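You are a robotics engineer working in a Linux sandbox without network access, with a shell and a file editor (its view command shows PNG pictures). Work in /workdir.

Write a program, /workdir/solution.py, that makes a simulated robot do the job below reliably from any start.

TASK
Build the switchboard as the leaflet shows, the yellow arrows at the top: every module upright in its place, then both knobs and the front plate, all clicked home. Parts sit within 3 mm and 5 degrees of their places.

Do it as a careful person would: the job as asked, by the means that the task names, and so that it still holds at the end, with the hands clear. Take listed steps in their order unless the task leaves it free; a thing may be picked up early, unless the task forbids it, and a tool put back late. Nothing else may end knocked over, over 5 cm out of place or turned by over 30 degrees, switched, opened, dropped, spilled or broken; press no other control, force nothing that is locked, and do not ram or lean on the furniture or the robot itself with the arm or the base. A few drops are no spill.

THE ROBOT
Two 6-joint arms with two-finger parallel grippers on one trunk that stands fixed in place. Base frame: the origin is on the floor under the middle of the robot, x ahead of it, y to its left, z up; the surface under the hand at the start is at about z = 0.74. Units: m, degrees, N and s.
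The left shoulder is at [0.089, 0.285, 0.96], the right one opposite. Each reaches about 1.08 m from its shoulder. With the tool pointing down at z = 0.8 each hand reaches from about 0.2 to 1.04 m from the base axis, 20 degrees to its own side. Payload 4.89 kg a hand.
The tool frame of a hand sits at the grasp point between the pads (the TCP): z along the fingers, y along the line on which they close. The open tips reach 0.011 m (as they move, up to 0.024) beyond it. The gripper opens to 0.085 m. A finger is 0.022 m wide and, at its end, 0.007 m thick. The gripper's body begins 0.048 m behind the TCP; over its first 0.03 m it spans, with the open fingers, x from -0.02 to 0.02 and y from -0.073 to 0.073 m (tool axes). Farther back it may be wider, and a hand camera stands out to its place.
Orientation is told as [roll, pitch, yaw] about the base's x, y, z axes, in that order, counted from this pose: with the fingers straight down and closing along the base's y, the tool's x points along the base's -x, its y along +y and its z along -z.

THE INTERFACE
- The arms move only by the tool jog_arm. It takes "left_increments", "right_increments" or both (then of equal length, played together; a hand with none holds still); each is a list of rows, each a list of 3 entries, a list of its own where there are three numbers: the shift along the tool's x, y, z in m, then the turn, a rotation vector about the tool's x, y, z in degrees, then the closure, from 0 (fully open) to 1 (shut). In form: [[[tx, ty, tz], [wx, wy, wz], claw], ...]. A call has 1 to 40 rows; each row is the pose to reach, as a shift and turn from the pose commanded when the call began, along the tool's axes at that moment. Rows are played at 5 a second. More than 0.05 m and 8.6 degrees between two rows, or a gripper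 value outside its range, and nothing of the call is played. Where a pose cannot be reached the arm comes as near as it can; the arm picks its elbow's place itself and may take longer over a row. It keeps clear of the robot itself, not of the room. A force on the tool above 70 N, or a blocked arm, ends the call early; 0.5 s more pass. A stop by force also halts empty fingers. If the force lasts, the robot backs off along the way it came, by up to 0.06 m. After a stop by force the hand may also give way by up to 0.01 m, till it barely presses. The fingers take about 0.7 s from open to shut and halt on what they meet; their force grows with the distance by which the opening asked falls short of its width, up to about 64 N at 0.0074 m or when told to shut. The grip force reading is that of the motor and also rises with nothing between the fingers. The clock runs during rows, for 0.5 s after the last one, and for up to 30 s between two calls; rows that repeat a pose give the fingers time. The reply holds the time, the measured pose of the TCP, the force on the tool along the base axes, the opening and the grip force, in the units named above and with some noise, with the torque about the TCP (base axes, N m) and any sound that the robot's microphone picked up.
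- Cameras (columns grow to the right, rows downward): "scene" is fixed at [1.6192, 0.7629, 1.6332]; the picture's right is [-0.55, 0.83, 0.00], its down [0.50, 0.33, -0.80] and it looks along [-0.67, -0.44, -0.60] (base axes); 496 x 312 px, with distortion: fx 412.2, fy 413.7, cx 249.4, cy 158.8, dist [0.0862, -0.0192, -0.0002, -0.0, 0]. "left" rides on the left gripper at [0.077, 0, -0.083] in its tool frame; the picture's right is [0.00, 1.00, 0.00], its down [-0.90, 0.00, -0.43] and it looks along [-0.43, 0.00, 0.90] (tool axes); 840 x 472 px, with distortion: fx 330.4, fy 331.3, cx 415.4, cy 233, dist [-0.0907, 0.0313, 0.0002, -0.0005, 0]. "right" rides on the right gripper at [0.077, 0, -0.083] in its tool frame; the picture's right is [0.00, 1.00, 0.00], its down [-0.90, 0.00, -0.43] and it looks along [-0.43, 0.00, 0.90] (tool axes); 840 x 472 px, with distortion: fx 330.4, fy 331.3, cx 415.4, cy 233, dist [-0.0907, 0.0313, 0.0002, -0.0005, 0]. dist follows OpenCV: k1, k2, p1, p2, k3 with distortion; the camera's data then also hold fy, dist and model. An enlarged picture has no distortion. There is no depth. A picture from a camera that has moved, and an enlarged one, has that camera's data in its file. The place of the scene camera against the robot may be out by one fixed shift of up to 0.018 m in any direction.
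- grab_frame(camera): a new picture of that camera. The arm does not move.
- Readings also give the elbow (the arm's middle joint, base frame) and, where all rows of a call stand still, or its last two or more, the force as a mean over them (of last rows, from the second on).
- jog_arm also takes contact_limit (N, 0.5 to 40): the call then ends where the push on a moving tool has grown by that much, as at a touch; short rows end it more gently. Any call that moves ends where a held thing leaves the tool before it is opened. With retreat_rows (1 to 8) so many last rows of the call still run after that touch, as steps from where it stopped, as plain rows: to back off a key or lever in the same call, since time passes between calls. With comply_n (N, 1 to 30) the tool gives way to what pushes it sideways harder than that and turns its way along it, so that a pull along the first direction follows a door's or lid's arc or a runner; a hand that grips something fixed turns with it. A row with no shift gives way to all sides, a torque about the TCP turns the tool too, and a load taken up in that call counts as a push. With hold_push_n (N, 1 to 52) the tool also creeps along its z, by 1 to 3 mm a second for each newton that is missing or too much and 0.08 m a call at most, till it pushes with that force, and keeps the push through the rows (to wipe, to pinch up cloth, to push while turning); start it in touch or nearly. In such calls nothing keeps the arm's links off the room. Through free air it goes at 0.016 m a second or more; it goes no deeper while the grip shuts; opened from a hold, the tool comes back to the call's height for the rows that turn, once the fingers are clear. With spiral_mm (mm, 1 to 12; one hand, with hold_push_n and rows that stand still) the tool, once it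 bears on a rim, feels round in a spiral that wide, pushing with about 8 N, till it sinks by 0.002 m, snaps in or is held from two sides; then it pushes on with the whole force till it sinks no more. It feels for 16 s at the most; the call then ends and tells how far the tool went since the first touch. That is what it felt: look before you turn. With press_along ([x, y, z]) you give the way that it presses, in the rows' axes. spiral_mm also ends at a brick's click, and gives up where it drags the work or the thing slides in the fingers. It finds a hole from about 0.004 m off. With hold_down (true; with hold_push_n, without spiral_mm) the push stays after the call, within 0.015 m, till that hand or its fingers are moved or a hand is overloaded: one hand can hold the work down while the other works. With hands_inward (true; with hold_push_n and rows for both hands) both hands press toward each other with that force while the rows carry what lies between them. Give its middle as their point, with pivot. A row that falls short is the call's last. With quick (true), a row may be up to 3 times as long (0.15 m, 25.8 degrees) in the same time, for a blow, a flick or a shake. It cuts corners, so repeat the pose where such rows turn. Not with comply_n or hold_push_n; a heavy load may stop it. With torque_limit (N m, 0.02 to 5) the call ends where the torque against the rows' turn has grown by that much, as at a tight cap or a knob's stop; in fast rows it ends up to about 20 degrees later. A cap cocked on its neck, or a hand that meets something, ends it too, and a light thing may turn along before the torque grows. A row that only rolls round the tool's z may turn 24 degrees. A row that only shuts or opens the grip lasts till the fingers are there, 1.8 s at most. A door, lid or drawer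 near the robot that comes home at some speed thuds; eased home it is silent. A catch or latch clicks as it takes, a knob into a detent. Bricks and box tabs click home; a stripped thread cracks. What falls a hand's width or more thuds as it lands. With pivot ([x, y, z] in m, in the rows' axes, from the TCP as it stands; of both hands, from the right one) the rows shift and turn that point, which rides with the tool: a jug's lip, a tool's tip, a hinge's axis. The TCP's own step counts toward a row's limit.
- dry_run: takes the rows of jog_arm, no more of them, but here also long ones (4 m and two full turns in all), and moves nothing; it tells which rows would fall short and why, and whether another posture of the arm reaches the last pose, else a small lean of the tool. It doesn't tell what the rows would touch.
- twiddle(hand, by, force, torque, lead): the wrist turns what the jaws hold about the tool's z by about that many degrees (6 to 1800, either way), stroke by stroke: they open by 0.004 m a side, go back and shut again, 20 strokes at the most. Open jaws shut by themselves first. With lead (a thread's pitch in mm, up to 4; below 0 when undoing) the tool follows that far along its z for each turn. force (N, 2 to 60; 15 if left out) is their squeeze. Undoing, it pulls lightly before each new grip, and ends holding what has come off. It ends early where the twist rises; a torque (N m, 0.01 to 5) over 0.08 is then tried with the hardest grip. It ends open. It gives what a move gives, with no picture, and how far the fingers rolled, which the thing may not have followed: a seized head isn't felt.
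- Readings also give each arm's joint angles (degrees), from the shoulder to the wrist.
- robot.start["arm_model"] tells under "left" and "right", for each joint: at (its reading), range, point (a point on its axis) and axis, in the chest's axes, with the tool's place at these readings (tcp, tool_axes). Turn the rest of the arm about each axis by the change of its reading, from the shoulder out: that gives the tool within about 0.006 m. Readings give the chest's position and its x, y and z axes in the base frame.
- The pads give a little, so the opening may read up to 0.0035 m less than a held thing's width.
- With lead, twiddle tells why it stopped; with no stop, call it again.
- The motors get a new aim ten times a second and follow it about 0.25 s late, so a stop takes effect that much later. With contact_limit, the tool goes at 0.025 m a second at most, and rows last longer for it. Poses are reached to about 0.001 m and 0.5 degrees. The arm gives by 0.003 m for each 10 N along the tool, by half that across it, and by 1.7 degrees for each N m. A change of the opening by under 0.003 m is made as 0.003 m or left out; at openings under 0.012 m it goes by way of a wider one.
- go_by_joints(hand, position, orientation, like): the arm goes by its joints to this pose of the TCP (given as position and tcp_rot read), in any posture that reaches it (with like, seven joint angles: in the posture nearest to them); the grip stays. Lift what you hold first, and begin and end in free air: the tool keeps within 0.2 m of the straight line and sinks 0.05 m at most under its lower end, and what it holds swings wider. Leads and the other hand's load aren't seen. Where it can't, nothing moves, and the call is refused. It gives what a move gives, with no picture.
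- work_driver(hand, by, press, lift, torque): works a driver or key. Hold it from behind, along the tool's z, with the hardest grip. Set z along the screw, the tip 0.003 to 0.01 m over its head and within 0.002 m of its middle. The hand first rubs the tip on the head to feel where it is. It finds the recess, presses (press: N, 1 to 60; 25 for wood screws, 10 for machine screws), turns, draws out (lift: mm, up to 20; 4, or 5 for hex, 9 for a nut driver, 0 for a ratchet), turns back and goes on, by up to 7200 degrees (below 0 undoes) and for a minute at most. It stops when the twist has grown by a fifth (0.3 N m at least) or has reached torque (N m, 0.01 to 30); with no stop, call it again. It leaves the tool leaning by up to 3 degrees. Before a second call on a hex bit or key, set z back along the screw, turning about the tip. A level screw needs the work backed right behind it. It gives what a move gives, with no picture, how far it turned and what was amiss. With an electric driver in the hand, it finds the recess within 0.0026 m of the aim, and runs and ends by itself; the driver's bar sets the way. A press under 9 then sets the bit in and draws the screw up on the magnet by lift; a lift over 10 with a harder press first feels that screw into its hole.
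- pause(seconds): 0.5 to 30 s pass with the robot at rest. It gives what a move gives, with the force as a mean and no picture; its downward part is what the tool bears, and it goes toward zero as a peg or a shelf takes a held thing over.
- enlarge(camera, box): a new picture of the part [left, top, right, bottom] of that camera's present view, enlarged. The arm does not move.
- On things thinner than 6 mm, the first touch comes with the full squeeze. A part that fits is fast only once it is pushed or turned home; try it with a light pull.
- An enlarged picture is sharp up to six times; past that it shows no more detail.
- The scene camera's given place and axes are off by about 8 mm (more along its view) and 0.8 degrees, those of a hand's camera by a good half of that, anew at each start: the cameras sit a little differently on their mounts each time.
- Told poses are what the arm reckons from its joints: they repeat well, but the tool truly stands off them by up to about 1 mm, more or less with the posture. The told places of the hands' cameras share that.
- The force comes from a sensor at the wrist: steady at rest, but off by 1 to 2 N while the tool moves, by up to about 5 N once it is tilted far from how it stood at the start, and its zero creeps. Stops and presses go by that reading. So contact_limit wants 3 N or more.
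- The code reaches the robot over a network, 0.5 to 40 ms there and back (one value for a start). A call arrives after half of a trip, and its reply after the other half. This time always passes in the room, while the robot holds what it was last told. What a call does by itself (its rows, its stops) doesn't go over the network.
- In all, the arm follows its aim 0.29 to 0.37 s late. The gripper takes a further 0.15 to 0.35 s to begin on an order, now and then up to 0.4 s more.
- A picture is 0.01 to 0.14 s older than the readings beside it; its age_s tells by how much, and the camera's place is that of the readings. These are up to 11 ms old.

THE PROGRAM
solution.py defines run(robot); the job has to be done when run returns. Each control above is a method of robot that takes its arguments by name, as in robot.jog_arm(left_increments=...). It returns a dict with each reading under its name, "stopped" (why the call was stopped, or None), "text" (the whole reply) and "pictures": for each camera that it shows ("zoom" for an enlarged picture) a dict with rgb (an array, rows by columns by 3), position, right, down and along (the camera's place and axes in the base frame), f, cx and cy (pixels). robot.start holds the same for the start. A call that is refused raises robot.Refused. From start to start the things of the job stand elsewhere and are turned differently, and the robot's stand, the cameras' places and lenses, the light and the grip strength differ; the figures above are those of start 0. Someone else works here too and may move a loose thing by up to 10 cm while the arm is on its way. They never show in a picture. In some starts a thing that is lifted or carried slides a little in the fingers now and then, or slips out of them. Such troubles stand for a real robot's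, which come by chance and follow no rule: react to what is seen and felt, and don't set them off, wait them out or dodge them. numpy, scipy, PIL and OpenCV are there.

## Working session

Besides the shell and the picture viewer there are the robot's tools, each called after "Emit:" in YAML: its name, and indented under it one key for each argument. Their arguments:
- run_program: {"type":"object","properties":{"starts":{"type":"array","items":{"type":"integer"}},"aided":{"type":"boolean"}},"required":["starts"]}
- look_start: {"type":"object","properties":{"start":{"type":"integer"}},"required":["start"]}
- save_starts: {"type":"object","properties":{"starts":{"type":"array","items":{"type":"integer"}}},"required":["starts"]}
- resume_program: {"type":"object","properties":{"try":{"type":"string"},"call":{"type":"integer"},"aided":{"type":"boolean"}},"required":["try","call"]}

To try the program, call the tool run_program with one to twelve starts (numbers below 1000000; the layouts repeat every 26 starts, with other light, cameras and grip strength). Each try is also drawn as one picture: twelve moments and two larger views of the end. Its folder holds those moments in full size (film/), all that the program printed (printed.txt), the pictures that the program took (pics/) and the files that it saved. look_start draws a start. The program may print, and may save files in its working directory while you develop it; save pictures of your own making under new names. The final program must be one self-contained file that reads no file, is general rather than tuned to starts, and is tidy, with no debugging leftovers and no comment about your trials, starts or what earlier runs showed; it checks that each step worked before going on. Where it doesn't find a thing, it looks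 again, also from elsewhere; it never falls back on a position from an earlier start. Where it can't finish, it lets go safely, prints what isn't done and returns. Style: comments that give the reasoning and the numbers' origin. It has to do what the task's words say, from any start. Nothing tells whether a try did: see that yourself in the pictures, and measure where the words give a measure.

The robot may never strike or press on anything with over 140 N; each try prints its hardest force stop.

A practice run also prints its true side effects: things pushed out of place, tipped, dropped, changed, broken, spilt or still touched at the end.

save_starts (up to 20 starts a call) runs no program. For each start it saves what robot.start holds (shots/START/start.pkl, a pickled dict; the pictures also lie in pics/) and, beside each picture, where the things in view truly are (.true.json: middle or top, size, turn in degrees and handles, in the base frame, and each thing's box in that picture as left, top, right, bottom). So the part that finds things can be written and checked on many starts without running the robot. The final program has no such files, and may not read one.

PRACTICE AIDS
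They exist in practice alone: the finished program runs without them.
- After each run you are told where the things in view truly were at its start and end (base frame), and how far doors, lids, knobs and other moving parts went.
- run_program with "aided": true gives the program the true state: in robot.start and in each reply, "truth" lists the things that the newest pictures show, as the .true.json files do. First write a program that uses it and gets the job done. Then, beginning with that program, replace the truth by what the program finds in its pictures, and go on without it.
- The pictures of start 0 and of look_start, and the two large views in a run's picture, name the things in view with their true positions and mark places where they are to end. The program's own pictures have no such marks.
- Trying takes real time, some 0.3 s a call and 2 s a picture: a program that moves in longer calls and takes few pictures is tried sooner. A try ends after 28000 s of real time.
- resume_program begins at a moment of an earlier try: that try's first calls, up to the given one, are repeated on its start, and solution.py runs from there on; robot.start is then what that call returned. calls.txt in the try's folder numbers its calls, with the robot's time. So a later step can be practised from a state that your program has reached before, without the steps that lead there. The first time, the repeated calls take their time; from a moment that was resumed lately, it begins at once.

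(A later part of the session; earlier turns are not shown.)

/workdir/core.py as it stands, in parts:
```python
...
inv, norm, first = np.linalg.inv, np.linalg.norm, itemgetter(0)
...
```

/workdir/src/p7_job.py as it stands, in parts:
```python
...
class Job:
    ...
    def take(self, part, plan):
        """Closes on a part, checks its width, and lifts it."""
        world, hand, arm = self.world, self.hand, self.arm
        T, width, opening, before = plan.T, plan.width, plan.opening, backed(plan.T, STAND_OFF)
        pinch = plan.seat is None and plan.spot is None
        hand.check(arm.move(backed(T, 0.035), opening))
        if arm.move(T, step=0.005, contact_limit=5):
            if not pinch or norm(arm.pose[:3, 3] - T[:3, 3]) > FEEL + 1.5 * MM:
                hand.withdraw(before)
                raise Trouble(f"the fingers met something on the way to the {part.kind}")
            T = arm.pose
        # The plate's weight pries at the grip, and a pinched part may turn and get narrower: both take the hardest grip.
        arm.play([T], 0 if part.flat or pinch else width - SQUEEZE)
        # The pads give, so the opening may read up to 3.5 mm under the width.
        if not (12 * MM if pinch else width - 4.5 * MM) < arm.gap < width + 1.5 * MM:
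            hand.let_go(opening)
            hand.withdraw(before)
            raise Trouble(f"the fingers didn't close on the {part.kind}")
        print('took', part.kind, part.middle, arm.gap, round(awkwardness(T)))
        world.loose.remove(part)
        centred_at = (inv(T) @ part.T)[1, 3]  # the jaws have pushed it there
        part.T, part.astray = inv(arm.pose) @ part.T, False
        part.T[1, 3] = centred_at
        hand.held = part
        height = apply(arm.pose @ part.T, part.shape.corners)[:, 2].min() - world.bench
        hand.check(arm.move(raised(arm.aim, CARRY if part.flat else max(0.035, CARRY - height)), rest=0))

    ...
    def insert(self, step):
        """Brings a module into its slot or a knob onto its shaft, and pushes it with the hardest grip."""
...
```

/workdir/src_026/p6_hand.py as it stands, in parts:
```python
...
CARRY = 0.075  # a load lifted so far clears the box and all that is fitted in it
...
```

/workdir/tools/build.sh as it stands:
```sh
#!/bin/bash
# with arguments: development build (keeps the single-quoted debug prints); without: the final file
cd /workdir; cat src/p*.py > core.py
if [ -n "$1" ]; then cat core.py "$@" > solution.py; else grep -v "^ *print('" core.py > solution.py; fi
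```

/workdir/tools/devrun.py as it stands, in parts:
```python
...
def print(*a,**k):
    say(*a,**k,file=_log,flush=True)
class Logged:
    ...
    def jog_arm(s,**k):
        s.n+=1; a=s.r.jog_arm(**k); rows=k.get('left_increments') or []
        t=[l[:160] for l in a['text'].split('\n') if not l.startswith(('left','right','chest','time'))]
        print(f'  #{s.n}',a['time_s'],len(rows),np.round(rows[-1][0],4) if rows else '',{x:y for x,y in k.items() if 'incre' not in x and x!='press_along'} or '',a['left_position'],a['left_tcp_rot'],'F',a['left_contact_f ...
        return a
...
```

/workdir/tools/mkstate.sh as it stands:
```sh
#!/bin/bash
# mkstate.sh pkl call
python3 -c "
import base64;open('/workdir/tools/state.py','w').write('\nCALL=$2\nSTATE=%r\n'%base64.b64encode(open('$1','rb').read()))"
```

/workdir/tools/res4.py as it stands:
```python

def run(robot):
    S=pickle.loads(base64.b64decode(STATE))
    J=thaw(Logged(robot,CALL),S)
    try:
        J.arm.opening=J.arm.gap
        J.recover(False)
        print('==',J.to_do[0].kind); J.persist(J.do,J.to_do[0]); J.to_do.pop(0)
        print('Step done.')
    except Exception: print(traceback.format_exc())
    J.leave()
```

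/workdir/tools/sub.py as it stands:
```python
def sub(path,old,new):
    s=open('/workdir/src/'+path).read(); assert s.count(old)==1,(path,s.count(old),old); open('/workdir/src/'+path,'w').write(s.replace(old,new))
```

View /workdir/runs/032_start62/film.png

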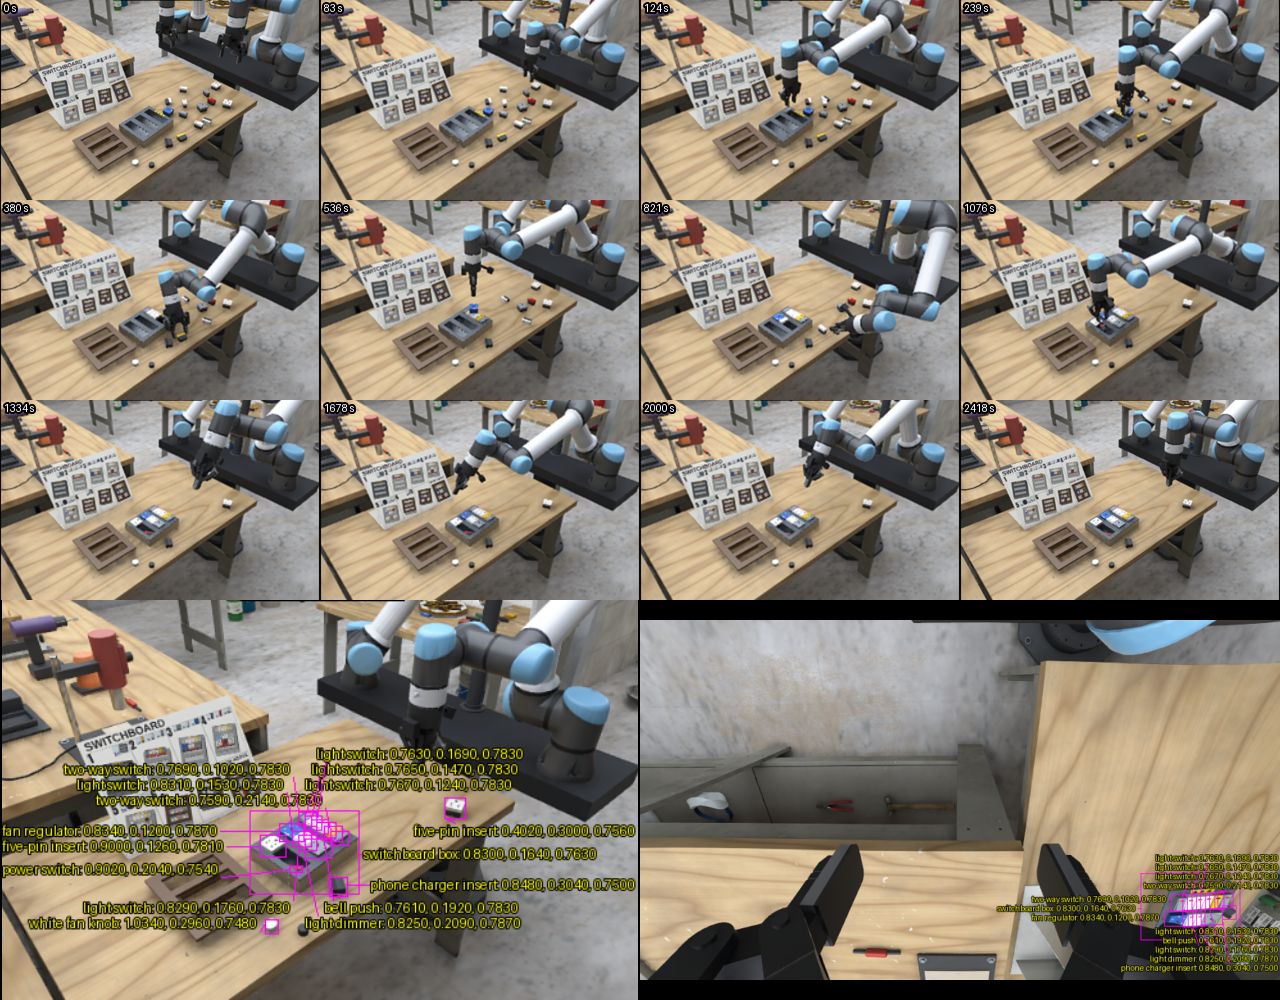

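```bash
cd /workdir && sed -n 1,75p runs/032_start62/log.txt | cut -c1-250; ls runs/032_start62/pics | head -30; cat src/p4_arm.py
```

```text
  #514 1012.0 1 [0. 0. 0.]  [0.8835, 0.1658, 0.8657] [0.5, 0.1, -128.7] F [0.4, 1.2, 0.0] [-0.2, 0.02, 0.02] 0.0576 0.0
  #515 1013.0 2 [ 0.      0.0001 -0.0147]  [0.8836, 0.1657, 0.8803] [0.5, 0.1, -128.7] F [0.0, 0.0, 0.0] [0.0, -0.03, -0.01] 0.0576 0.2
  #516 1015.0 6 [-0.0081  0.0022 -0.1199]  [0.8788, 0.1581, 1.0001] [-0.1, -0.1, -120.3] F [0.8, 0.9, -0.7] [-0.15, 0.08, 0.02] 0.0576 0.1
  #517 look
  #518 1016.5 4 [-0.0411 -0.0465  0.0328]  [0.8176, 0.1457, 0.9672] [-0.1, 0.4, -119.8] F [0.7, 0.1, -0.1] [-0.02, 0.08, 0.02] 0.0576 0.1
  #519 look
box [0.93 0.97] [ 0.6302 -0.6278] -0.02
  #520 1018.6 4 [ 0.0377  0.0471 -0.0132]  [0.8779, 0.1552, 0.9809] [-0.2, -0.1, -119.8] F [0.9, 0.7, 0.2] [-0.13, 0.11, 0.0] 0.0576 0.1
  #521 look
  #522 1022.4 15 [ 0.0121 -0.0453  0.0047]  [0.8446, 0.1876, 0.9758] [-0.2, -15.4, -30.4] F [0.7, -1.2, 0.3] [0.14, 0.08, 0.01] 0.0576 0.0
  #523 look
  #524 1026.1 15 [-0.0434 -0.044   0.0115]  [0.861, 0.1277, 0.9761] [0.1, -15.0, 60.1] F [1.2, 1.4, -1.2] [-0.19, 0.12, 0.04] 0.0576 0.1
  #525 look
  #526 1028.3 7 [ 0.1123 -0.0003  0.0228]  [0.8105, 0.0377, 0.9251] [0.1, -44.9, 60.2] F [0.8, 1.0, -2.6] [0.03, -0.08, 0.07] 0.0576 0.0
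  #527 look
astray power switch [0.8885 0.1608 0.7904] [0.8921 0.1661 0.765 ] [-0.3438 -0.927   0.1502] 0.6 0.8 2348
recover True []
== power switch
  #528 1061.4 24 [-0.0795 -0.0092  0.1226]  [0.8902, 0.1576, 0.8946] [0.1, 5.8, -94.7] F [0.4, 0.6, -0.2] [-0.11, 0.03, 0.01] 0.0355 0.1
  #529 look
seen power switch 0.730593607305936 2.9888073212082307
  #530 1076.2 3 [-0.0007 -0.0014  0.0501]  [0.8886, 0.1619, 0.8449] [0.1, 5.8, -94.7] F [0.9, 0.0, 1.0] [-0.04, 0.1, 0.04] 0.0355 0.0
  #531 1078.7 9 [0.0001 0.0006 0.0353] {'contact_limit': 5} [0.8896, 0.1658, 0.8103] [0.1, 5.8, -94.7] F [1.3, 1.4, 1.5] [-0.16, 0.07, 0.04] 0.0355 0.1
  #532 1080.3 1 [-0.0004 -0.      0.0005]  [0.8901, 0.1649, 0.8171] [0.1, 5.2, -94.2] F [-1.0, -0.1, 14.8] [-0.22, 0.15, 0.03] 0.0 43.8
  #533 1082.6 1 [0. 0. 0.]  [0.8899, 0.1648, 0.8172] [0.1, 5.2, -94.2] F [0.7, 0.6, -0.3] [-0.11, 0.07, 0.02] 0.036 0.1
  #534 1083.9 3 [-0.0007 -0.0003 -0.0776]  [0.889, 0.1577, 0.8866] [-0.2, 6.1, -94.6] F [1.1, 1.4, -0.4] [-0.2, 0.12, 0.03] 0.036 0.1
  #535 1085.0 2 [ 0.0002 -0.0001 -0.0078]  [0.8885, 0.1569, 0.8943] [-0.1, 5.6, -94.5] F [1.2, 1.0, -1.0] [-0.14, 0.13, 0.01] 0.036 0.1
Trouble: the fingers didn't close on the power switch
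  #536 1085.9 1 [0. 0. 0.]  [0.8885, 0.1569, 0.8945] [-0.1, 5.6, -94.5] F [0.8, 1.0, -0.9] [-0.17, 0.07, 0.0] 0.036 0.1
  #537 1087.0 2 [0. 0. 0.]  [0.8885, 0.1569, 0.8945] [-0.1, 5.6, -94.5] F [1.2, 1.0, -1.1] [-0.15, 0.13, 0.01] 0.036 0.2
  #538 1088.9 6 [ 0.0028 -0.0038 -0.1059]  [0.8842, 0.1497, 0.9998] [-0.1, -0.1, -119.8] F [1.1, 0.7, 0.2] [-0.11, 0.13, 0.02] 0.036 0.0
  #539 look
  #540 1090.4 4 [-0.0363 -0.0549  0.0325]  [0.819, 0.146, 0.9677] [0.4, 0.2, -120.2] F [1.7, 1.0, 0.6] [-0.14, 0.21, 0.01] 0.036 0.0
  #541 look
box [0.93 1.  ] [1.2548 0.1047] -0.01
  #542 1092.4 4 [ 0.0319  0.0547 -0.0124]  [0.8823, 0.1453, 0.9799] [-0.2, -0.2, -120.2] F [0.2, 0.5, -0.5] [-0.09, 0.01, 0.02] 0.036 0.0
  #543 look
  #544 1094.8 8 [ 0.099  -0.0503  0.0224]  [0.8882, 0.2566, 0.9578] [-0.2, -29.8, -90.0] F [-0.8, -1.9, 2.2] [0.4, -0.13, 0.05] 0.036 0.1
  #545 look
  #546 1097.7 11 [-0.0763 -0.0385  0.0224]  [0.8495, 0.179, 0.9759] [0.2, -15.3, -29.9] F [0.1, -0.6, 0.8] [0.09, 0.02, 0.01] 0.036 0.0
  #547 look
  #548 1101.3 14 [-0.0433 -0.0446  0.0112]  [0.8667, 0.1183, 0.9764] [-0.1, -14.7, 60.2] F [1.2, 0.9, -1.0] [-0.13, 0.14, 0.05] 0.036 0.0
  #549 look
astray power switch [0.8935 0.1669 0.7854] [0.8929 0.1709 0.7648] [ 0.0049 -0.9901  0.1403] 0.35 0.77 2240
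recover True []
  #550 1122.0 7 [-0.0296 -0.0006  0.0933]  [0.8931, 0.1637, 0.8947] [0.1, -1.9, 90.4] F [1.1, -0.8, 0.7] [0.1, 0.11, 0.02] 0.0328 0.1
  #551 look
seen power switch 0.8412698412698413 1.8534724006891243
  #552 1132.0 3 [0.0003 0.0001 0.0509]  [0.8925, 0.1648, 0.8429] [0.4, -1.5, 89.9] F [0.7, 0.2, 0.6] [-0.02, 0.06, 0.03] 0.0328 0.0
  #553 1134.2 8 [-0.0003 -0.0006  0.0341] {'contact_limit': 5} [0.8933, 0.1659, 0.8098] [-0.2, -1.6, 90.4] F [0.6, 0.6, 4.1] [-0.05, 0.14, 0.03] 0.0328 0.2
  #554 1135.8 1 [-0.0001  0.0004  0.001 ]  [0.892, 0.1664, 0.8104] [0.3, -1.2, 90.4] F [-0.3, -0.3, 4.6] [-0.08, 0.16, 0.03] 0.0221 54.0
took power switch [0.8928 0.1712 0.7649] 0.0221 2
  #555 1137.2 2 [-0.0015  0.0004 -0.0722]  [0.8927, 0.1658, 0.8804] [0.3, -1.5, 90.4] F [0.4, 0.8, -0.8] [-0.12, 0.02, 0.01] 0.0 43.2 stopped in row 2 (left hand): the held thing left the tool; the commanded pose is now the measured one
Trouble: stopped in row 2 (left hand): the held thing left the tool; the commanded pose is now the measured one
  #556 1138.0 1 [ 0. -0.  0.]  [0.8927, 0.1658, 0.8803] [0.3, -1.5, 90.4] F [0.7, 0.6, -0.8] [-0.09, 0.06, 0.02] 0.0 43.5
  #557 1139.1 2 [-0.      0.     -0.0001]  [0.8927, 0.1658, 0.8804] [0.3, -1.5, 90.4] F [0.7, 0.6, -0.5] [-0.08, 0.08, 0.01] 0.0 43.4
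  #558 1145.3 27 [-0.0569  0.0002 -0.1123]  [0.8924, 0.2194, 0.9945] [0.2, -14.9, -90.1] F [-0.1, -0.1, 0.9] [0.06, -0.05, -0.01] 0.0 43.1
  #559 look
  #560 1147.0 5 [-0.0672 -0.0623  0.0456]  [0.8308, 0.1429, 0.9674] [-0.3, 0.0, -90.0] F [1.2, 0.8, 1.3] [-0.13, 0.15, 0.02] 0.0 43.5
  #561 look
box [0.9 1. ] [0.0468 0.1326] -0.02
  #562 1149.0 4 [ 0.0104  0.0618 -0.0135]  [0.8921, 0.1533, 0.9806] [-0.2, 0.0, -90.0] F [0.1, 0.7, 0.3] [-0.1, -0.02, 0.01] 0.0 43.2
  #563 look
  #564 1151.1 7 [0.1117 0.0007 0.0232]  [0.8928, 0.2652, 0.9577] [0.4, -30.0, -90.3] F [-0.1, -2.4, 2.0] [0.46, -0.06, 0.0] 0.0 43.4
  #565 look
  #566 1154.1 11 [-0.0433 -0.086   0.0248]  [0.807, 0.2151, 0.9577] [-0.1, -30.2, -30.1] F [-0.3, -1.9, 2.1] [0.28, 0.09, 0.12] 0.0 42.9
  #567 look
  #568 1157.1 11 [-0.0755 -0.0385  0.0224]  [0.8541, 0.1437, 0.9755] [0.1, -14.8, 30.1] F [0.8, -0.1, 0.1] [-0.02, 0.09, 0.01] 0.0 43.0
  #569 look
astray power switch [0.8877 0.1908 0.7704] [0.8875 0.2051 0.7465] [-0.7847 -0.6121  0.0974] 0.4 0.5 -134
astray power switch [0.9027 0.1858 0.7504] [0.8924 0.1989 0.7424] [-0.7522 -0.6539  0.0808] 0.13 0.46 -1096
astray power switch [0.8827 0.2008 0.7904] [0.8875 0.2051 0.7464] [-0.7832 -0.6135  0.1009] 0.42 0.49 -132
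astray power switch [0.8877 0.2208 0.8004] [0.8859 0.2079 0.7531] [-0.7584 -0.6444  0.0976] -0.05 0.6 -630
recover True ['power switch']
  #570 1190.3 14 [ 0.1447  0.3823 -0.187 ]  [0.4992, 0.3789, 1.1204] [0.0, 9.8, 0.2] F [1.3, -0.1, -0.6] [0.02, 0.17, 0.01] 0.0 43.2
1000_zoom.json
1000_zoom.png
1002_zoom.json
1002_zoom.png
1004_zoom.json
1004_zoom.png
1006_zoom.json
1006_zoom.png
1008_zoom.json
1008_zoom.png
1010_zoom.json
1010_zoom.png
1012_zoom.json
1012_zoom.png
1014_zoom.json
1014_zoom.png
1016_zoom.json
1016_zoom.png
1018_zoom.json
1018_zoom.png
566_zoom.json
566_zoom.png
568_zoom.json
568_zoom.png
570_zoom.json
570_zoom.png
572_zoom.json
572_zoom.png
574_zoom.json
574_zoom.png


# ---------------------------------------------------------------- the arm

OPEN = 85 * MM


def tip_reach(gap):
    """How far the fingertips stand beyond the TCP. They swing on a 57 mm link, from the task's 24 mm to its 11 mm."""
    return 24 * MM - (57 * MM - np.sqrt((57 * MM) ** 2 - (gap / 2 - 6 * MM) ** 2))


def closure(gap):
    return float(np.clip(1 - gap / OPEN, 0, 1))


def finger_blocks(gap):
    """The fingers and their links as blocks in the tool's frame (mm), measured in side views."""
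    tip, y = tip_reach(gap) / MM, gap / 2 / MM
    blocks = []
    for side in (1, -1):
        for half, inner, outer, front, back in [(11, y, y + 7, tip, tip - 38), (11, y + 7, y + 13.5, tip - 6, tip - 38),
                                                (19, y - 4, y + 32, tip - 37, -48)]:
            blocks.append(block(-half, half, *sorted([side * inner, side * outer]), back, front))
    return blocks


def hand_shape(gap):
    """What of the hand its own camera sees."""
    return Shape(finger_blocks(gap) + [block(-20, 20, -75, 75, -70, -47)])


def lattice(solid, spacing):
    """Points on the outside of a block, its corners among them."""
    low, high = solid[0].min(0), solid[1].max(0)
    axes = [np.linspace(a, b, int((b - a) / spacing) + 2) for a, b in zip(low, high)]
    grid = np.stack(np.meshgrid(*axes), -1).reshape(-1, 3)
    return grid[((grid == low) | (grid == high)).any(1)] * MM


@lru_cache(maxsize=None)
def hand_points(gap_mm):
    """The whole hand: fingers, knuckles, body, the camera and the block opposite to it."""
    rest = [block(-20, 20, -75, 75, -98, -47), block(-38, 38, -38, 38, -200, -98),
            block(38, 97, -20, 20, -110, -80), block(-55, -32, -18, 18, -118, -79)]
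    fingers = [lattice(b, 5 if b[1][0, 0] > -15 else 10) for b in finger_blocks(gap_mm * MM)]
    return np.vstack(fingers + [lattice(b, 16) for b in rest])


class Reach:
    """Closed-form joint angles of the left arm, with its lengths from the arm model."""
    # Joint angles that keep the arm inside its ranges, off its singular postures and off itself.
    LOW = np.array([-120, -60, 12, 35, 22, -173])
    HIGH = np.array([120, 100, 152, 230, 150, 173])

    def __init__(self, start):
        model = start["arm_model"]["left"]
        axes, origin = np.array(start["chest axes"]), np.array(start["chest position"])
        base, shoulder, _, elbow, wrist1, wrist2, _ = np.array(model["point"]) @ axes + origin
        tcp = np.array(model["tcp"]) @ axes + origin
        across, along = np.array(model["axis"])[[1, 5]] @ axes
        down = np.array(model["tool_axes"])[2] @ axes
        self.base = base
        self.upper = norm(np.cross(elbow - shoulder, across))
        self.fore = norm(np.cross(wrist1 - elbow, across))
        self.side = (wrist2 - base) @ across
        self.wrist = (tcp - wrist2) @ along
        self.hand = (tcp - wrist2) @ down

    def solve(self, T):
        """The joint angles, and points along the wrist and forearm."""
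        x, z = T[:3, 0], T[:3, 2]
        wrist3 = T[:3, 3] - self.hand * z
        w = wrist3 - self.base
        phi = np.arctan2(w[1], w[0]) - np.arcsin(np.clip(self.side / norm(w[:2]), -1, 1))
        out, across = np.array([np.cos(phi), np.sin(phi), 0]), np.array([-np.sin(phi), np.cos(phi), 0])
        lean = np.arctan2(z @ out, z[2]) % (2 * np.pi) - np.pi / 2
        link = np.sin(lean) * out + np.cos(lean) * UP
        w = w - self.wrist * link
        r, h = w @ out, w[2]
        bend = (r * r + h * h - self.upper ** 2 - self.fore ** 2) / (2 * self.upper * self.fore)
        elbow = np.arccos(np.clip(bend, -1, 1))
        shoulder = np.arctan2(r, h) - np.arctan2(self.fore * np.sin(elbow), self.upper + self.fore * bend)
        q = np.degrees([-phi, shoulder, elbow, shoulder + elbow + np.pi / 2 - lean,
                        np.arccos(-z @ across), np.arctan2(np.cross(link, x) @ z, -link @ x)])
        wrist2 = wrist3 - self.wrist * link
        wrist1 = wrist2 - self.side * across
        forearm = self.base + self.upper * (np.sin(shoulder) * out + np.cos(shoulder) * UP) - wrist1
        return q, np.array([wrist3, wrist2, wrist1, wrist1 + 0.25 * forearm, wrist1 + 0.5 * forearm])

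    def margin(self, T):
        """Degrees left to the nearest joint limit; below 0 where the pose is out of reach."""
        q, points = self.solve(T)
        if norm((points[0] - self.base)[:2]) < 0.15:  # the wrist can't come so near the first axis
            return -90.0
        return min((q - self.LOW).min(), (self.HIGH - q).min())

    def spin_between(self, A, B):
        """The turn about the vertical from A to B that keeps the last joint within its range."""
        qa, qb = self.solve(A)[0], self.solve(B)[0]
        rough = (qb[5] - qb[0]) - (qa[5] - qa[0])
        return rough + wrap(hand_yaw(B) - hand_yaw(A) - rough)


class Arm:
    """Turns poses in the base frame into jog_arm's rows, and keeps the newest readings."""

    def __init__(self, robot, side):
        self.robot, self.side = robot, side
        self.clicks = 0  # how many have been heard, less the pops of parts that came loose again
        self.read(robot.start)
        self.aim, self.opening = self.pose.copy(), OPEN

    def listen(self, reply):
        heard = " ".join(line for line in reply["text"].splitlines() if "heard" in line)
        self.clicks += heard.count("snap") + heard.count("click") - heard.count("pop")

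    def read(self, reply):
        get = lambda name: np.array(reply[f"{self.side}_{name}"])
        self.listen(reply)
        self.pose = pose(get("position"), turn("xyz", get("tcp_rot")) @ DOWN)
        self.gap = float(get("finger_gap"))

    def play(self, poses, opening=None, **options):
        """Plays poses as rows, 40 to a call. Returns why the call was stopped, or None."""
        if opening is not None:
            self.opening = opening
        while poses:
            batch, poses = poses[:40], poses[40:]
            steps = [inv(self.aim) @ T for T in batch]
            rows = [[S[:3, 3].tolist(), Rotation.from_matrix(S[:3, :3]).as_rotvec(degrees=True).tolist(),
                     closure(self.opening)] for S in steps]
            reply = self.robot.jog_arm(**{f"{self.side}_increments": rows}, **options)
            self.read(reply)
            # Within a long way the arm lags behind its aim; at the end, or after a touch, it rests where it reads.
            self.aim = self.pose.copy() if reply["stopped"] or options or not poses else batch[-1]
            if reply["stopped"]:
                return reply["stopped"]
        return None

    def line(self, A, B, step=0.04, spin=None):
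        """Poses from A to B, at most `step` and 7.5 degrees apart (a row may have 0.05 m and 8.6 degrees)."""
        a, b = hand_yaw(A), hand_yaw(B)
        if spin is None:
            spin = wrap(b - a)
        lean_a, lean_b = turn("z", -a) @ A[:3, :3], turn("z", -b) @ B[:3, :3]
        lean = Rotation.from_matrix(lean_b @ lean_a.T).as_rotvec()
        way = B[:3, 3] - A[:3, 3]
        n = int(max(norm(way) / step, np.hypot(spin, np.degrees(norm(lean))) / 7.5)) + 1
        return [pose(A[:3, 3] + t * way,
                     turn("z", a + t * spin) @ Rotation.from_rotvec(t * lean).as_matrix() @ lean_a)
                for t in np.arange(1, n + 1) / n]

    def move(self, T, opening=None, step=0.04, rest=1, **options):
        return self.play(self.line(self.aim, T, step) + [T] * rest, opening, **options)
```

```bash
cd /workdir && cat > solution.py <<'E'
import numpy as np
def run(robot):
    robot.grab_frame(camera="left")
    for k in range(14):
        a=robot.jog_arm(left_increments=[[[0,0,-0.002],[0,0,0],1.0],[[0,0,-0.004],[0,0,0],1.0],[[0,0,-0.004],[0,0,0],1.0]])
        print(k,a['left_position'],a['left_contact_force'],a['left_wrist_torque'],a['left_finger_gap'],a['left_grip_force'],a['stopped'])
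        if k in (1,4,13) or a['stopped']: robot.grab_frame(camera="left")
        if a['stopped']: break
E
sed -n 552,557p runs/032_start62/calls.txt
```

```text
552 1132.0 s jog_arm
553 1134.2 s jog_arm
554 1135.8 s jog_arm
555 1137.2 s jog_arm
556 1138.0 s jog_arm
557 1139.1 s jog_arm
```

Emit:
resume_program:
  try: "032_start62"
  call: 554

```text
start 62: the program ran to its end; ended at 1154 s after 18 calls; force stops 0; side effects: sb power11 is still touched; picture: runs/033_start62/film.png
truly, at the start (base frame, m): switchboard box middle [0.857, 0.153, 0.763], turned 96.0 degrees; two-way switch middle [0.652, 0.205, 0.758], turned -166.0 degrees; light switch middle [0.654, 0.315, 0.758], turned -168.0 degrees; light switch middle [0.481, 0.037, 0.758], turned -149.0 degrees; light switch middle [0.578, 0.143, 0.758], turned 144.0 degrees; bell push middle [0.775, 0.319, 0.751], turned 79.0 degrees; two-way switch middle [0.406, 0.153, 0.758], turned 163.0 degrees; fan regulator middle [0.697, 0.138, 0.762], turned -165.0 degrees; light switch middle [0.627, 0.064, 0.751], turned -32.0 degrees; light switch middle [0.593, 0.318, 0.751], turned -162.0 degrees; light dimmer middle [0.53, 0.23, 0.762], turned -20.0 degrees; five-pin insert middle [0.402, 0.3, 0.756], turned 115.0 degrees; power switch middle [0.45, 0.228, 0.758], turned -177.0 degrees; phone charger insert middle [0.848, 0.304, 0.75], turned 149.0 degrees; five-pin insert middle [0.305, 0.143, 0.756], turned 2.0 degrees; white fan knob middle [1.034, 0.296, 0.748], turned -164.0 degrees
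truly, at the end (base frame, m): switchboard box middle [0.83, 0.164, 0.763], turned 95.0 degrees; two-way switch middle [0.759, 0.214, 0.783], turned 95.0 degrees; light switch middle [0.767, 0.124, 0.783], turned 95.0 degrees; light switch middle [0.831, 0.153, 0.783], turned 95.0 degrees; light switch middle [0.765, 0.147, 0.783], turned 95.0 degrees; bell push middle [0.761, 0.192, 0.783], turned 96.0 degrees; two-way switch middle [0.769, 0.102, 0.783], turned 95.0 degrees; fan regulator middle [0.834, 0.12, 0.787], turned 95.0 degrees; light switch middle [0.763, 0.169, 0.783], turned 95.0 degrees; light switch middle [0.829, 0.176, 0.783], turned 95.0 degrees; light dimmer middle [0.825, 0.209, 0.787], turned 95.0 degrees; five-pin insert middle [0.402, 0.3, 0.756], turned 115.0 degrees; power switch middle [0.893, 0.169, 0.818], turned 0.0 degrees; phone charger insert middle [0.848, 0.304, 0.75], turned 149.0 degrees; five-pin insert middle [0.9, 0.126, 0.781], turned 95.0 degrees; white fan knob middle [1.034, 0.296, 0.748], turned -164.0 degrees
0 [0.8923, 0.1663, 0.8122] [0.0, 0.7, -0.9] [-0.1, -0.03, 0.01] 0.0221 53.8 None
1 [0.8925, 0.1662, 0.816] [1.1, 0.6, -0.8] [-0.08, 0.12, 0.01] 0.0221 54.3 None
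2 [0.8928, 0.1659, 0.8199] [0.5, 0.7, -0.7] [-0.1, 0.06, 0.01] 0.0221 54.0 None
3 [0.8927, 0.1661, 0.8239] [0.9, 0.4, -1.1] [-0.07, 0.1, 0.0] 0.0221 53.8 None
4 [0.8928, 0.1661, 0.8284] [0.8, 0.2, -0.4] [-0.02, 0.08, 0.01] 0.0221 53.6 None
5 [0.8927, 0.166, 0.8324] [1.4, -0.1, -0.9] [0.01, 0.16, 0.0] 0.0221 53.1 None
6 [0.8929, 0.1663, 0.8359] [1.2, 0.1, -0.9] [-0.03, 0.15, 0.0] 0.0221 53.7 None
7 [0.8928, 0.1653, 0.8403] [0.6, 0.2, -0.8] [-0.04, 0.06, 0.01] 0.0221 53.7 None
8 [0.8927, 0.1655, 0.8438] [1.1, 0.4, -1.3] [-0.07, 0.13, 0.01] 0.0221 54.2 None
9 [0.8929, 0.1657, 0.8484] [1.1, 0.4, -1.0] [-0.06, 0.14, 0.0] 0.0221 54.3 None
10 [0.8927, 0.1656, 0.852] [1.0, 0.1, -0.7] [-0.02, 0.11, 0.0] 0.0221 54.0 None
11 [0.893, 0.1645, 0.8561] [0.6, -0.4, -1.0] [0.03, 0.05, 0.0] 0.0221 53.6 None
12 [0.8928, 0.1645, 0.8602] [0.6, 0.2, -0.3] [-0.05, 0.06, -0.01] 0.0221 53.5 None
13 [0.8929, 0.1647, 0.8637] [0.6, 0.4, -0.5] [-0.07, 0.07, 0.01] 0.0221 53.1 None
```

```bash
cd /workdir && cat tools/sub.py && python3 - <<'E'
import sys; sys.path.insert(0,'tools')
from sub import sub
sub('p7_job.py','''        centred_at = (inv(T) @ part.T)[1, 3]  # the jaws have pushed it there
''','''        row = 0.004 if pinch or part.astray else 0.04  # such a grip is weak, or the part may rub on what hems it in
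        centred_at = (inv(T) @ part.T)[1, 3]  # the jaws have pushed it there
''')
sub('p7_job.py','''CARRY if part.flat else max(0.035, CARRY - height)), rest=0))''','''CARRY if part.flat else max(0.035, CARRY - height)), step=row, rest=0))''')
E
tools/mkstate.sh runs/030_start62/r_513.pkl 513 && tools/build.sh tools/devrun.py tools/state.py tools/res4.py && python3 -c "import solution"; rm -f log.txt; cat src/p6_hand.py
```

```text
def sub(path,old,new):
    s=open('/workdir/src/'+path).read(); assert s.count(old)==1,(path,s.count(old),old); open('/workdir/src/'+path,'w').write(s.replace(old,new))


# ---------------------------------------------------------------- the hand

# Parts of the hand camera's picture: all above the fingers, and the same with what they hold.
AHEAD, WITH_FINGERS = [160, 0, 670, 288], [135, 50, 695, 365]
SIGHT = turn("y", -12) @ UP  # the middle of AHEAD, in the tool's axes
EYE = np.array([0.077, 0, -0.083])  # the task's figure for the camera's place
HOME = np.array([0.62, 0.32, 1.0])  # in the middle of the arm's reach
ARM_RADII = np.array([65, 65, 90, 90, 90]) * MM  # around the points of Reach.solve: the wrist, and the bulkier forearm
STAND_OFF = 0.085  # from here the camera sees a part past the fingers
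CARRY = 0.075  # a load lifted so far clears the box and all that is fitted in it
SQUEEZE = 6 * MM  # an opening so much under a part's width holds it with about 40 N
# How a part may sit off between the pads: freely in their plane, hardly at all across it.
IN_HAND = np.array([3 * MM, 0.5 * MM, 3 * MM, 0.01, 0.1, 0.02])


def with_tips_at(point, R, gap):
    """The hand's pose that has the lower edge of its fingertips at a point."""
    lean = R[2, 0] if abs(R[2, 0]) > 0.05 else 0
    return pose(point - R @ [-11 * MM * np.sign(lean), 0, tip_reach(gap)], R)


class Hand:
    """The left hand and its camera, moving clear of what is known to be on the bench."""

    def __init__(self, robot, world):
        self.robot, self.world, self.arm, self.reach = robot, world, Arm(robot, "left"), Reach(robot.start)
        self.mount, self.wood = np.eye(4), WOOD
        self.held = None  # a part, with its pose in the tool's frame
        self.attempt = 0  # how often the present step has failed

    def wrong_side(self, T):
        """After repeated failures the hand is to come from another side each time; by how many degrees T doesn't.

        Steps of the golden angle never lead to the same side twice.
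        """
        return abs(wrap(hand_yaw(T) - 137.5 * self.attempt)) if self.attempt > 1 else 0

    def look(self, box=AHEAD):
        reply = self.robot.enlarge(camera="left", box=box)
        self.arm.listen(reply)
        return View(reply["pictures"]["zoom"], self.mount, self.wood, self.arm.pose, self.arm.gap)

    def look_at_load(self):
        """Measures how the load sits in the fingers. Returns the picture, and whether that worked."""
        load, view = self.held, self.look(WITH_FINGERS)

        def measured(slide=(0, 0), tilt=0):
            guess = pose([slide[0] * MM, 0, slide[1] * MM]) @ pose(load.middle, turn("y", tilt)) @ pose(-load.middle)
            T, share = fit(load.shape, view.tool @ guess @ load.T, [view], free=IN_HAND,
                           reaches=(4, 2.5, 1.5, 0.8, 0.5), axes=view.tool[:3, :3])
            # A face that is seen squarely looks much the same when tilted, so a tilt has to explain clearly more.
            return share - angle_between(T, view.tool @ load.T) / 100, share, T

        best = measured()
        if best[1] < 0.8:  # it may have slid
            best = max([best] + [measured((x, z), tilt) for x in (-6, 0, 6) for z in (-4, 0, 4, 8) for tilt in (-12, 0, 12)],
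                       key=first)
        _, share, T = best
        print('held', load.kind, round(share, 2), (apply(d := inv(view.tool) @ T @ inv(load.T), load.middle) - load.middle) * 1e3, Rotation.from_matrix(d[:3, :3]).as_rotvec(degrees=True))
        if share > 0.6:
            load.T = inv(view.tool) @ T
        view.hand.append((load.shape, view.tool @ load.T))
        return view, share > 0.6

    def room(self, T, gap, things, load=None, slack=0):
        """The least distance (up to 3 cm) of hand, load and wrist from the things; below 0 if out of reach."""
        if self.reach.margin(T) < -slack:
            return -1.0
        points = hand_points(round(gap / MM))
        if load:
            points = np.vstack([points, apply(load.T, load.shape.rim[::3])])
        points, joints = apply(T, points), self.reach.solve(T)[1]
        arm_low = (joints[:, 2] - ARM_RADII).min()
        least = min(0.03, arm_low - self.world.bench)
        least = min(least, 3 * (points[:, 2].min() - self.world.bench))  # the bench's height is well known
        for shape, place in things:
            corners = apply(place, shape.corners)
            near = points[((points > corners.min(0) - least) & (points < corners.max(0) + least)).all(1)]
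            if len(near):
                least = min(least, shape.depth(apply(inv(place), near)).min())
            if corners[:, 2].max() > arm_low - least:
                least = min(least, (shape.depth(apply(inv(place), joints)) - ARM_RADII).min())
        return least

    def routes(self, T):
        """Ways to a pose, straight or by the middle of the reach, the shortest first.

        A load is carried low and well inside the bench's edge, so that it stays on the bench if it slips.
        """
        start, found = self.arm.aim, []
        hubs = GRID[self.world.on_bench(GRID, 0.13)] if self.held else HOME[None, :2]
        hub = hubs[norm(hubs - HOME[:2], axis=1).argmin()] if len(hubs) else self.world.box[:2, 3]
        for before, after in [(0, 0), (0.05, 0.05), (0.12, 0), (0, 0.12), (0.12, 0.12), (0.2, 0.2)]:
            a, b = raised(start, before), raised(T, after)
            middle = [*hub, max(a[2, 3], b[2, 3])]
            for via in [[]] + [[pose(middle, R[:3, :3])] for R in (a, b, DOWN)]:
                stops = [start, a, *via, b, T]
                length = norm(np.diff(stops, axis=0)[:, :3, 3], axis=1).sum()
                found.append((length + 10 * max(before, after) * bool(self.held), stops))
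        return [stops for _, stops in sorted(found, key=first)]

    def go(self, T, opening=None):
        """Goes to a pose through free air."""
        arm, things = self.arm, self.world.things()

        def room(P):  # a pose was planned before the load was measured, so it may use the joints' last 1.5 degrees
            return self.room(P, max(arm.gap, opening or 0), things, self.held, slack=1.5)

        # It keeps 12 mm off everything, or as far as the way's two ends do.
        need = min(0.012, *[max(0, room(end) - MM) for end in (arm.aim, T)])
        for stops in self.routes(T):
            legs = [arm.line(a, b, spin=self.reach.spin_between(a, b)) for a, b in zip(stops, stops[1:])
                    if not np.allclose(a, b)]
            if all(room(P) >= need for leg in legs for P in leg):
                return self.check(arm.play([P for leg in legs for P in leg + leg[-1:]] + [T], opening))
        raise Trouble("no clear way for the hand")

    def check(self, stopped):
        if stopped:
            raise Trouble(stopped)

    def settle(self, T, within):
        """The arm turns in steps of 0.5 degrees and stops up to 1 mm off; this goes on until the load is near."""
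        arm, point = self.arm, self.held.middle if self.held else np.zeros(3)
        self.check(arm.move(T))
        for _ in range(6):
            off = Rotation.from_matrix(T[:3, :3] @ arm.pose[:3, :3].T).as_rotvec(degrees=True)
            # Only the plate is so long that half a degree matters: 1 mm at its ends.
            steps = np.round(off / [1.2, 1.2, 0.6]) if self.held and self.held.flat else np.zeros(3)
            R = Rotation.from_rotvec(0.5 * steps, degrees=True).as_matrix() @ arm.pose[:3, :3]
            better = pose(apply(T, point) - R @ point, R)
            if not steps.any() and abs(better - arm.pose)[:2, 3].max() < within:
                break
            self.check(arm.move(better, rest=0))
        print('settled', _, off, (better - arm.pose)[:2, 3] * 1e3)

    def viewpoints(self, target, distance, yaws=range(-180, 180, 30), pitches=(0, -15, 15, -30, -45)):
        """Clear poses that have the target in the middle of the picture, the nearest first."""
        things, found = self.world.things(), []
        for yaw in yaws:
            for pitch in pitches:
                R = hand_axes(yaw, pitch)
                T = pose(target - R @ (EYE + distance * SIGHT), R)
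                if self.reach.margin(T) > 3:
                    found.append((abs(self.reach.spin_between(self.arm.aim, T)) + 4 * abs(pitch) + 2 * self.wrong_side(T), T))
        for _, T in sorted(found, key=first):
            if not self.world.screens(target, apply(T, EYE)) and self.room(T, self.arm.gap, things) > 0.02:
                yield T

    def look_at(self, target, distance, count=1, **directions):
        """Pictures of the target from the nearest viewpoints, at least 15 cm apart; fewer where there aren't so many."""
        views = []
        for _ in range(count):
            for T in self.viewpoints(target, distance, **directions):
                if all(norm(apply(T, EYE) - view.eye) > 0.15 for view in views):
                    self.go(T)
                    views.append(self.look())
                    break
        return views

    def over(self, point, gap, yaws):
        """The pose, least tilted and turned, that has the fingertips 6 mm over a point and room around them."""
        things = self.world.things()
        for pitch in (0, -10, 10, -20, 20, -30, 30, -40, 40):
            for yaw in sorted(yaws, key=lambda yaw: abs(wrap(yaw - hand_yaw(self.arm.aim)))):
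                T = with_tips_at(point + 6 * MM * UP, hand_axes(yaw, pitch), gap)
                if all(self.room(raised(T, by), gap, things) > 2 * MM for by in (0, 0.05)):
                    return T
        raise Trouble("no room for the fingertips")

    def lowest(self):
        """The height of the fingertips' lower edge."""
        return apply(self.arm.pose, hand_points(round(self.arm.opening / MM)))[:, 2].min()

    def withdraw(self, T):
        """After a push the arm's aim lies deeper than the hand, so this goes on until the hand is there."""
        for _ in range(3):
            self.arm.move(T)
            if norm(self.arm.pose[:3, 3] - T[:3, 3]) < 3 * MM:
                return
        raise Trouble("the hand doesn't come free")

    def holds(self):
        """Fingers that have reached the opening asked have nothing between them."""
        return self.arm.gap > self.arm.opening + 2 * MM

    def let_go(self, opening):
        for _ in range(3):
            self.arm.play([self.arm.aim], opening)
            if self.arm.gap > opening - 2.5 * MM:
                self.held = None
                return
        raise Trouble("the fingers don't open")

    def push_down(self):
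        """Presses with 50 N, more than the 45 N that a push fit may need."""
        self.arm.play([self.arm.aim] * 9, hold_push_n=50, press_along=(-self.arm.aim[2, :3]).tolist())

    def touch(self, way, limit=4):
        """Feels its way along a shift, with a limit (N) just over the sensor's error. Returns whether it met something."""
        stopped = self.arm.move(shifted(self.arm.aim, way), step=0.004, contact_limit=limit)
        if self.held and not self.holds():
            raise Trouble(f"the {self.held.kind} slipped out")
        return bool(stopped)
```

Emit:
resume_program:
  try: "030_start62"
  call: 513

```text
start 62: the program ran to its end; ended at 1206 s after 79 calls; force stops 0; side effects: none; picture: runs/034_start62/film.png
truly, at the start (base frame, m): switchboard box middle [0.857, 0.153, 0.763], turned 96.0 degrees; two-way switch middle [0.652, 0.205, 0.758], turned -166.0 degrees; light switch middle [0.654, 0.315, 0.758], turned -168.0 degrees; light switch middle [0.481, 0.037, 0.758], turned -149.0 degrees; light switch middle [0.578, 0.143, 0.758], turned 144.0 degrees; bell push middle [0.775, 0.319, 0.751], turned 79.0 degrees; two-way switch middle [0.406, 0.153, 0.758], turned 163.0 degrees; fan regulator middle [0.697, 0.138, 0.762], turned -165.0 degrees; light switch middle [0.627, 0.064, 0.751], turned -32.0 degrees; light switch middle [0.593, 0.318, 0.751], turned -162.0 degrees; light dimmer middle [0.53, 0.23, 0.762], turned -20.0 degrees; five-pin insert middle [0.402, 0.3, 0.756], turned 115.0 degrees; power switch middle [0.45, 0.228, 0.758], turned -177.0 degrees; phone charger insert middle [0.848, 0.304, 0.75], turned 149.0 degrees; five-pin insert middle [0.305, 0.143, 0.756], turned 2.0 degrees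; white fan knob middle [1.034, 0.296, 0.748], turned -164.0 degrees
truly, at the end (base frame, m): switchboard box middle [0.83, 0.162, 0.763], turned 95.0 degrees; two-way switch middle [0.759, 0.212, 0.783], turned 95.0 degrees; light switch middle [0.767, 0.123, 0.783], turned 95.0 degrees; light switch middle [0.831, 0.15, 0.783], turned 95.0 degrees; light switch middle [0.765, 0.145, 0.783], turned 94.0 degrees; bell push middle [0.761, 0.19, 0.783], turned 95.0 degrees; two-way switch middle [0.769, 0.1, 0.783], turned 95.0 degrees; fan regulator middle [0.833, 0.117, 0.787], turned 95.0 degrees; light switch middle [0.763, 0.168, 0.783], turned 95.0 degrees; light switch middle [0.829, 0.173, 0.783], turned 95.0 degrees; light dimmer middle [0.826, 0.206, 0.787], turned 95.0 degrees; five-pin insert middle [0.402, 0.3, 0.756], turned 115.0 degrees; power switch middle [0.896, 0.156, 0.783], turned 95.0 degrees; phone charger insert middle [0.848, 0.304, 0.75], turned 149.0 degrees; five-pin insert middle [0.899, 0.122, 0.781], turned 95.0 degrees; white fan knob middle [1.034, 0.296, 0.748], turned -164.0 degrees
```

```bash
cd /workdir && grep -v '^  #' runs/034_start62/log.txt | cut -c1-160 | head -30; tools/mkstate.sh runs/030_start53/r_176.pkl 176 && tools/build.sh tools/devrun.py tools/state.py tools/res4.py && python3 -c "import solution"; rm -f log.txt
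```

```text
box [0.93 0.97] [ 0.5514 -0.7117] -0.02
astray power switch [0.8885 0.1608 0.7904] [0.8919 0.1662 0.765 ] [-0.3576 -0.9213  0.1527] 0.65 0.78 2360
recover True []
== power switch
seen power switch 0.7752293577981652 3.0631057411434544
Trouble: the fingers didn't close on the power switch
box [0.93 0.99] [0.6794 0.0732] 0.03
astray power switch [0.8987 0.1626 0.7854] [0.8957 0.1652 0.765 ] [ 0.345  -0.9277  0.1424] 0.43 0.8 3054
recover True []
seen power switch 0.7788461538461539 2.265637364961649
took power switch [0.8957 0.1654 0.7651] 0.0221 1
held power switch 0.9 [-0.9364 -0.4341  0.5392] [-0.0145  0.0289 -0.2576]
put -0.9464412752931972
took power switch [0.5005 0.219  0.7619] 0.0221 43
held power switch 0.8 [-3.0416 -0.1805  1.6958] [ 0.0009 -1.8187 -0.3288]
put 0.4480137541860163
took power switch [0.5001 0.2167 0.7579] 0.0448 0
held power switch 0.92 [ 0.5669 -0.0026  0.8752] [ 0.0101  0.0294 -0.0135]
box [0.92 1.  ] [ 0.5166 -1.5328] -0.97
settled 0 [ 0.1283  0.0203 -0.1002] [0.1504 0.0026]
proud 0.8265552393644793
pushed -2.5734447606354793
Step done.
```

Emit:
resume_program:
  try: "030_start53"
  call: 176

```text
start 53: the program ran to its end; ended at 491 s after 58 calls; force stops 0; side effects: none; picture: runs/035_start53/film.png
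truly, at the start (base frame, m): switchboard box middle [0.86, 0.078, 0.763], turned -170.0 degrees; two-way switch middle [0.561, 0.28, 0.758], turned 142.0 degrees; light switch middle [0.69, 0.298, 0.751], turned 177.0 degrees; light switch middle [0.504, 0.184, 0.758], turned 169.0 degrees; light switch middle [0.667, 0.105, 0.758], turned 139.0 degrees; bell push middle [0.545, -0.056, 0.751], turned -29.0 degrees; two-way switch middle [0.386, 0.136, 0.751], turned 30.0 degrees; fan regulator middle [0.373, 0.284, 0.762], turned 138.0 degrees; light switch middle [0.547, 0.037, 0.751], turned 92.0 degrees; light switch middle [0.489, 0.307, 0.758], turned -158.0 degrees; light dimmer middle [0.618, -0.027, 0.762], turned -84.0 degrees; five-pin insert middle [0.568, 0.126, 0.756], turned 154.0 degrees; power switch middle [0.452, 0.193, 0.758], turned 168.0 degrees; phone charger insert middle [0.691, 0.179, 0.75], turned 47.0 degrees; five-pin insert middle [0.843, 0.277, 0.756], turned -81.0 degrees; white fan knob middle [0.902, 0.252, 0.748], turned -173.0 degrees
truly, at the end (base frame, m): switchboard box middle [0.827, 0.093, 0.763], turned -170.0 degrees; two-way switch middle [0.894, 0.039, 0.783], turned -169.0 degrees; light switch middle [0.69, 0.298, 0.751], turned 177.0 degrees; light switch middle [0.85, 0.03, 0.783], turned -170.0 degrees; light switch middle [0.828, 0.026, 0.783], turned -170.0 degrees; bell push middle [0.545, -0.056, 0.751], turned -29.0 degrees; two-way switch middle [0.386, 0.136, 0.751], turned 30.0 degrees; fan regulator middle [0.373, 0.284, 0.762], turned 138.0 degrees; light switch middle [0.547, 0.037, 0.751], turned 92.0 degrees; light switch middle [0.872, 0.035, 0.783], turned -169.0 degrees; light dimmer middle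 [0.618, -0.027, 0.762], turned -84.0 degrees; five-pin insert middle [0.568, 0.126, 0.756], turned 154.0 degrees; power switch middle [0.452, 0.193, 0.758], turned 168.0 degrees; phone charger insert middle [0.691, 0.179, 0.75], turned 47.0 degrees; five-pin insert middle [0.843, 0.277, 0.756], turned -81.0 degrees; white fan knob middle [0.902, 0.252, 0.748], turned -173.0 degrees
```

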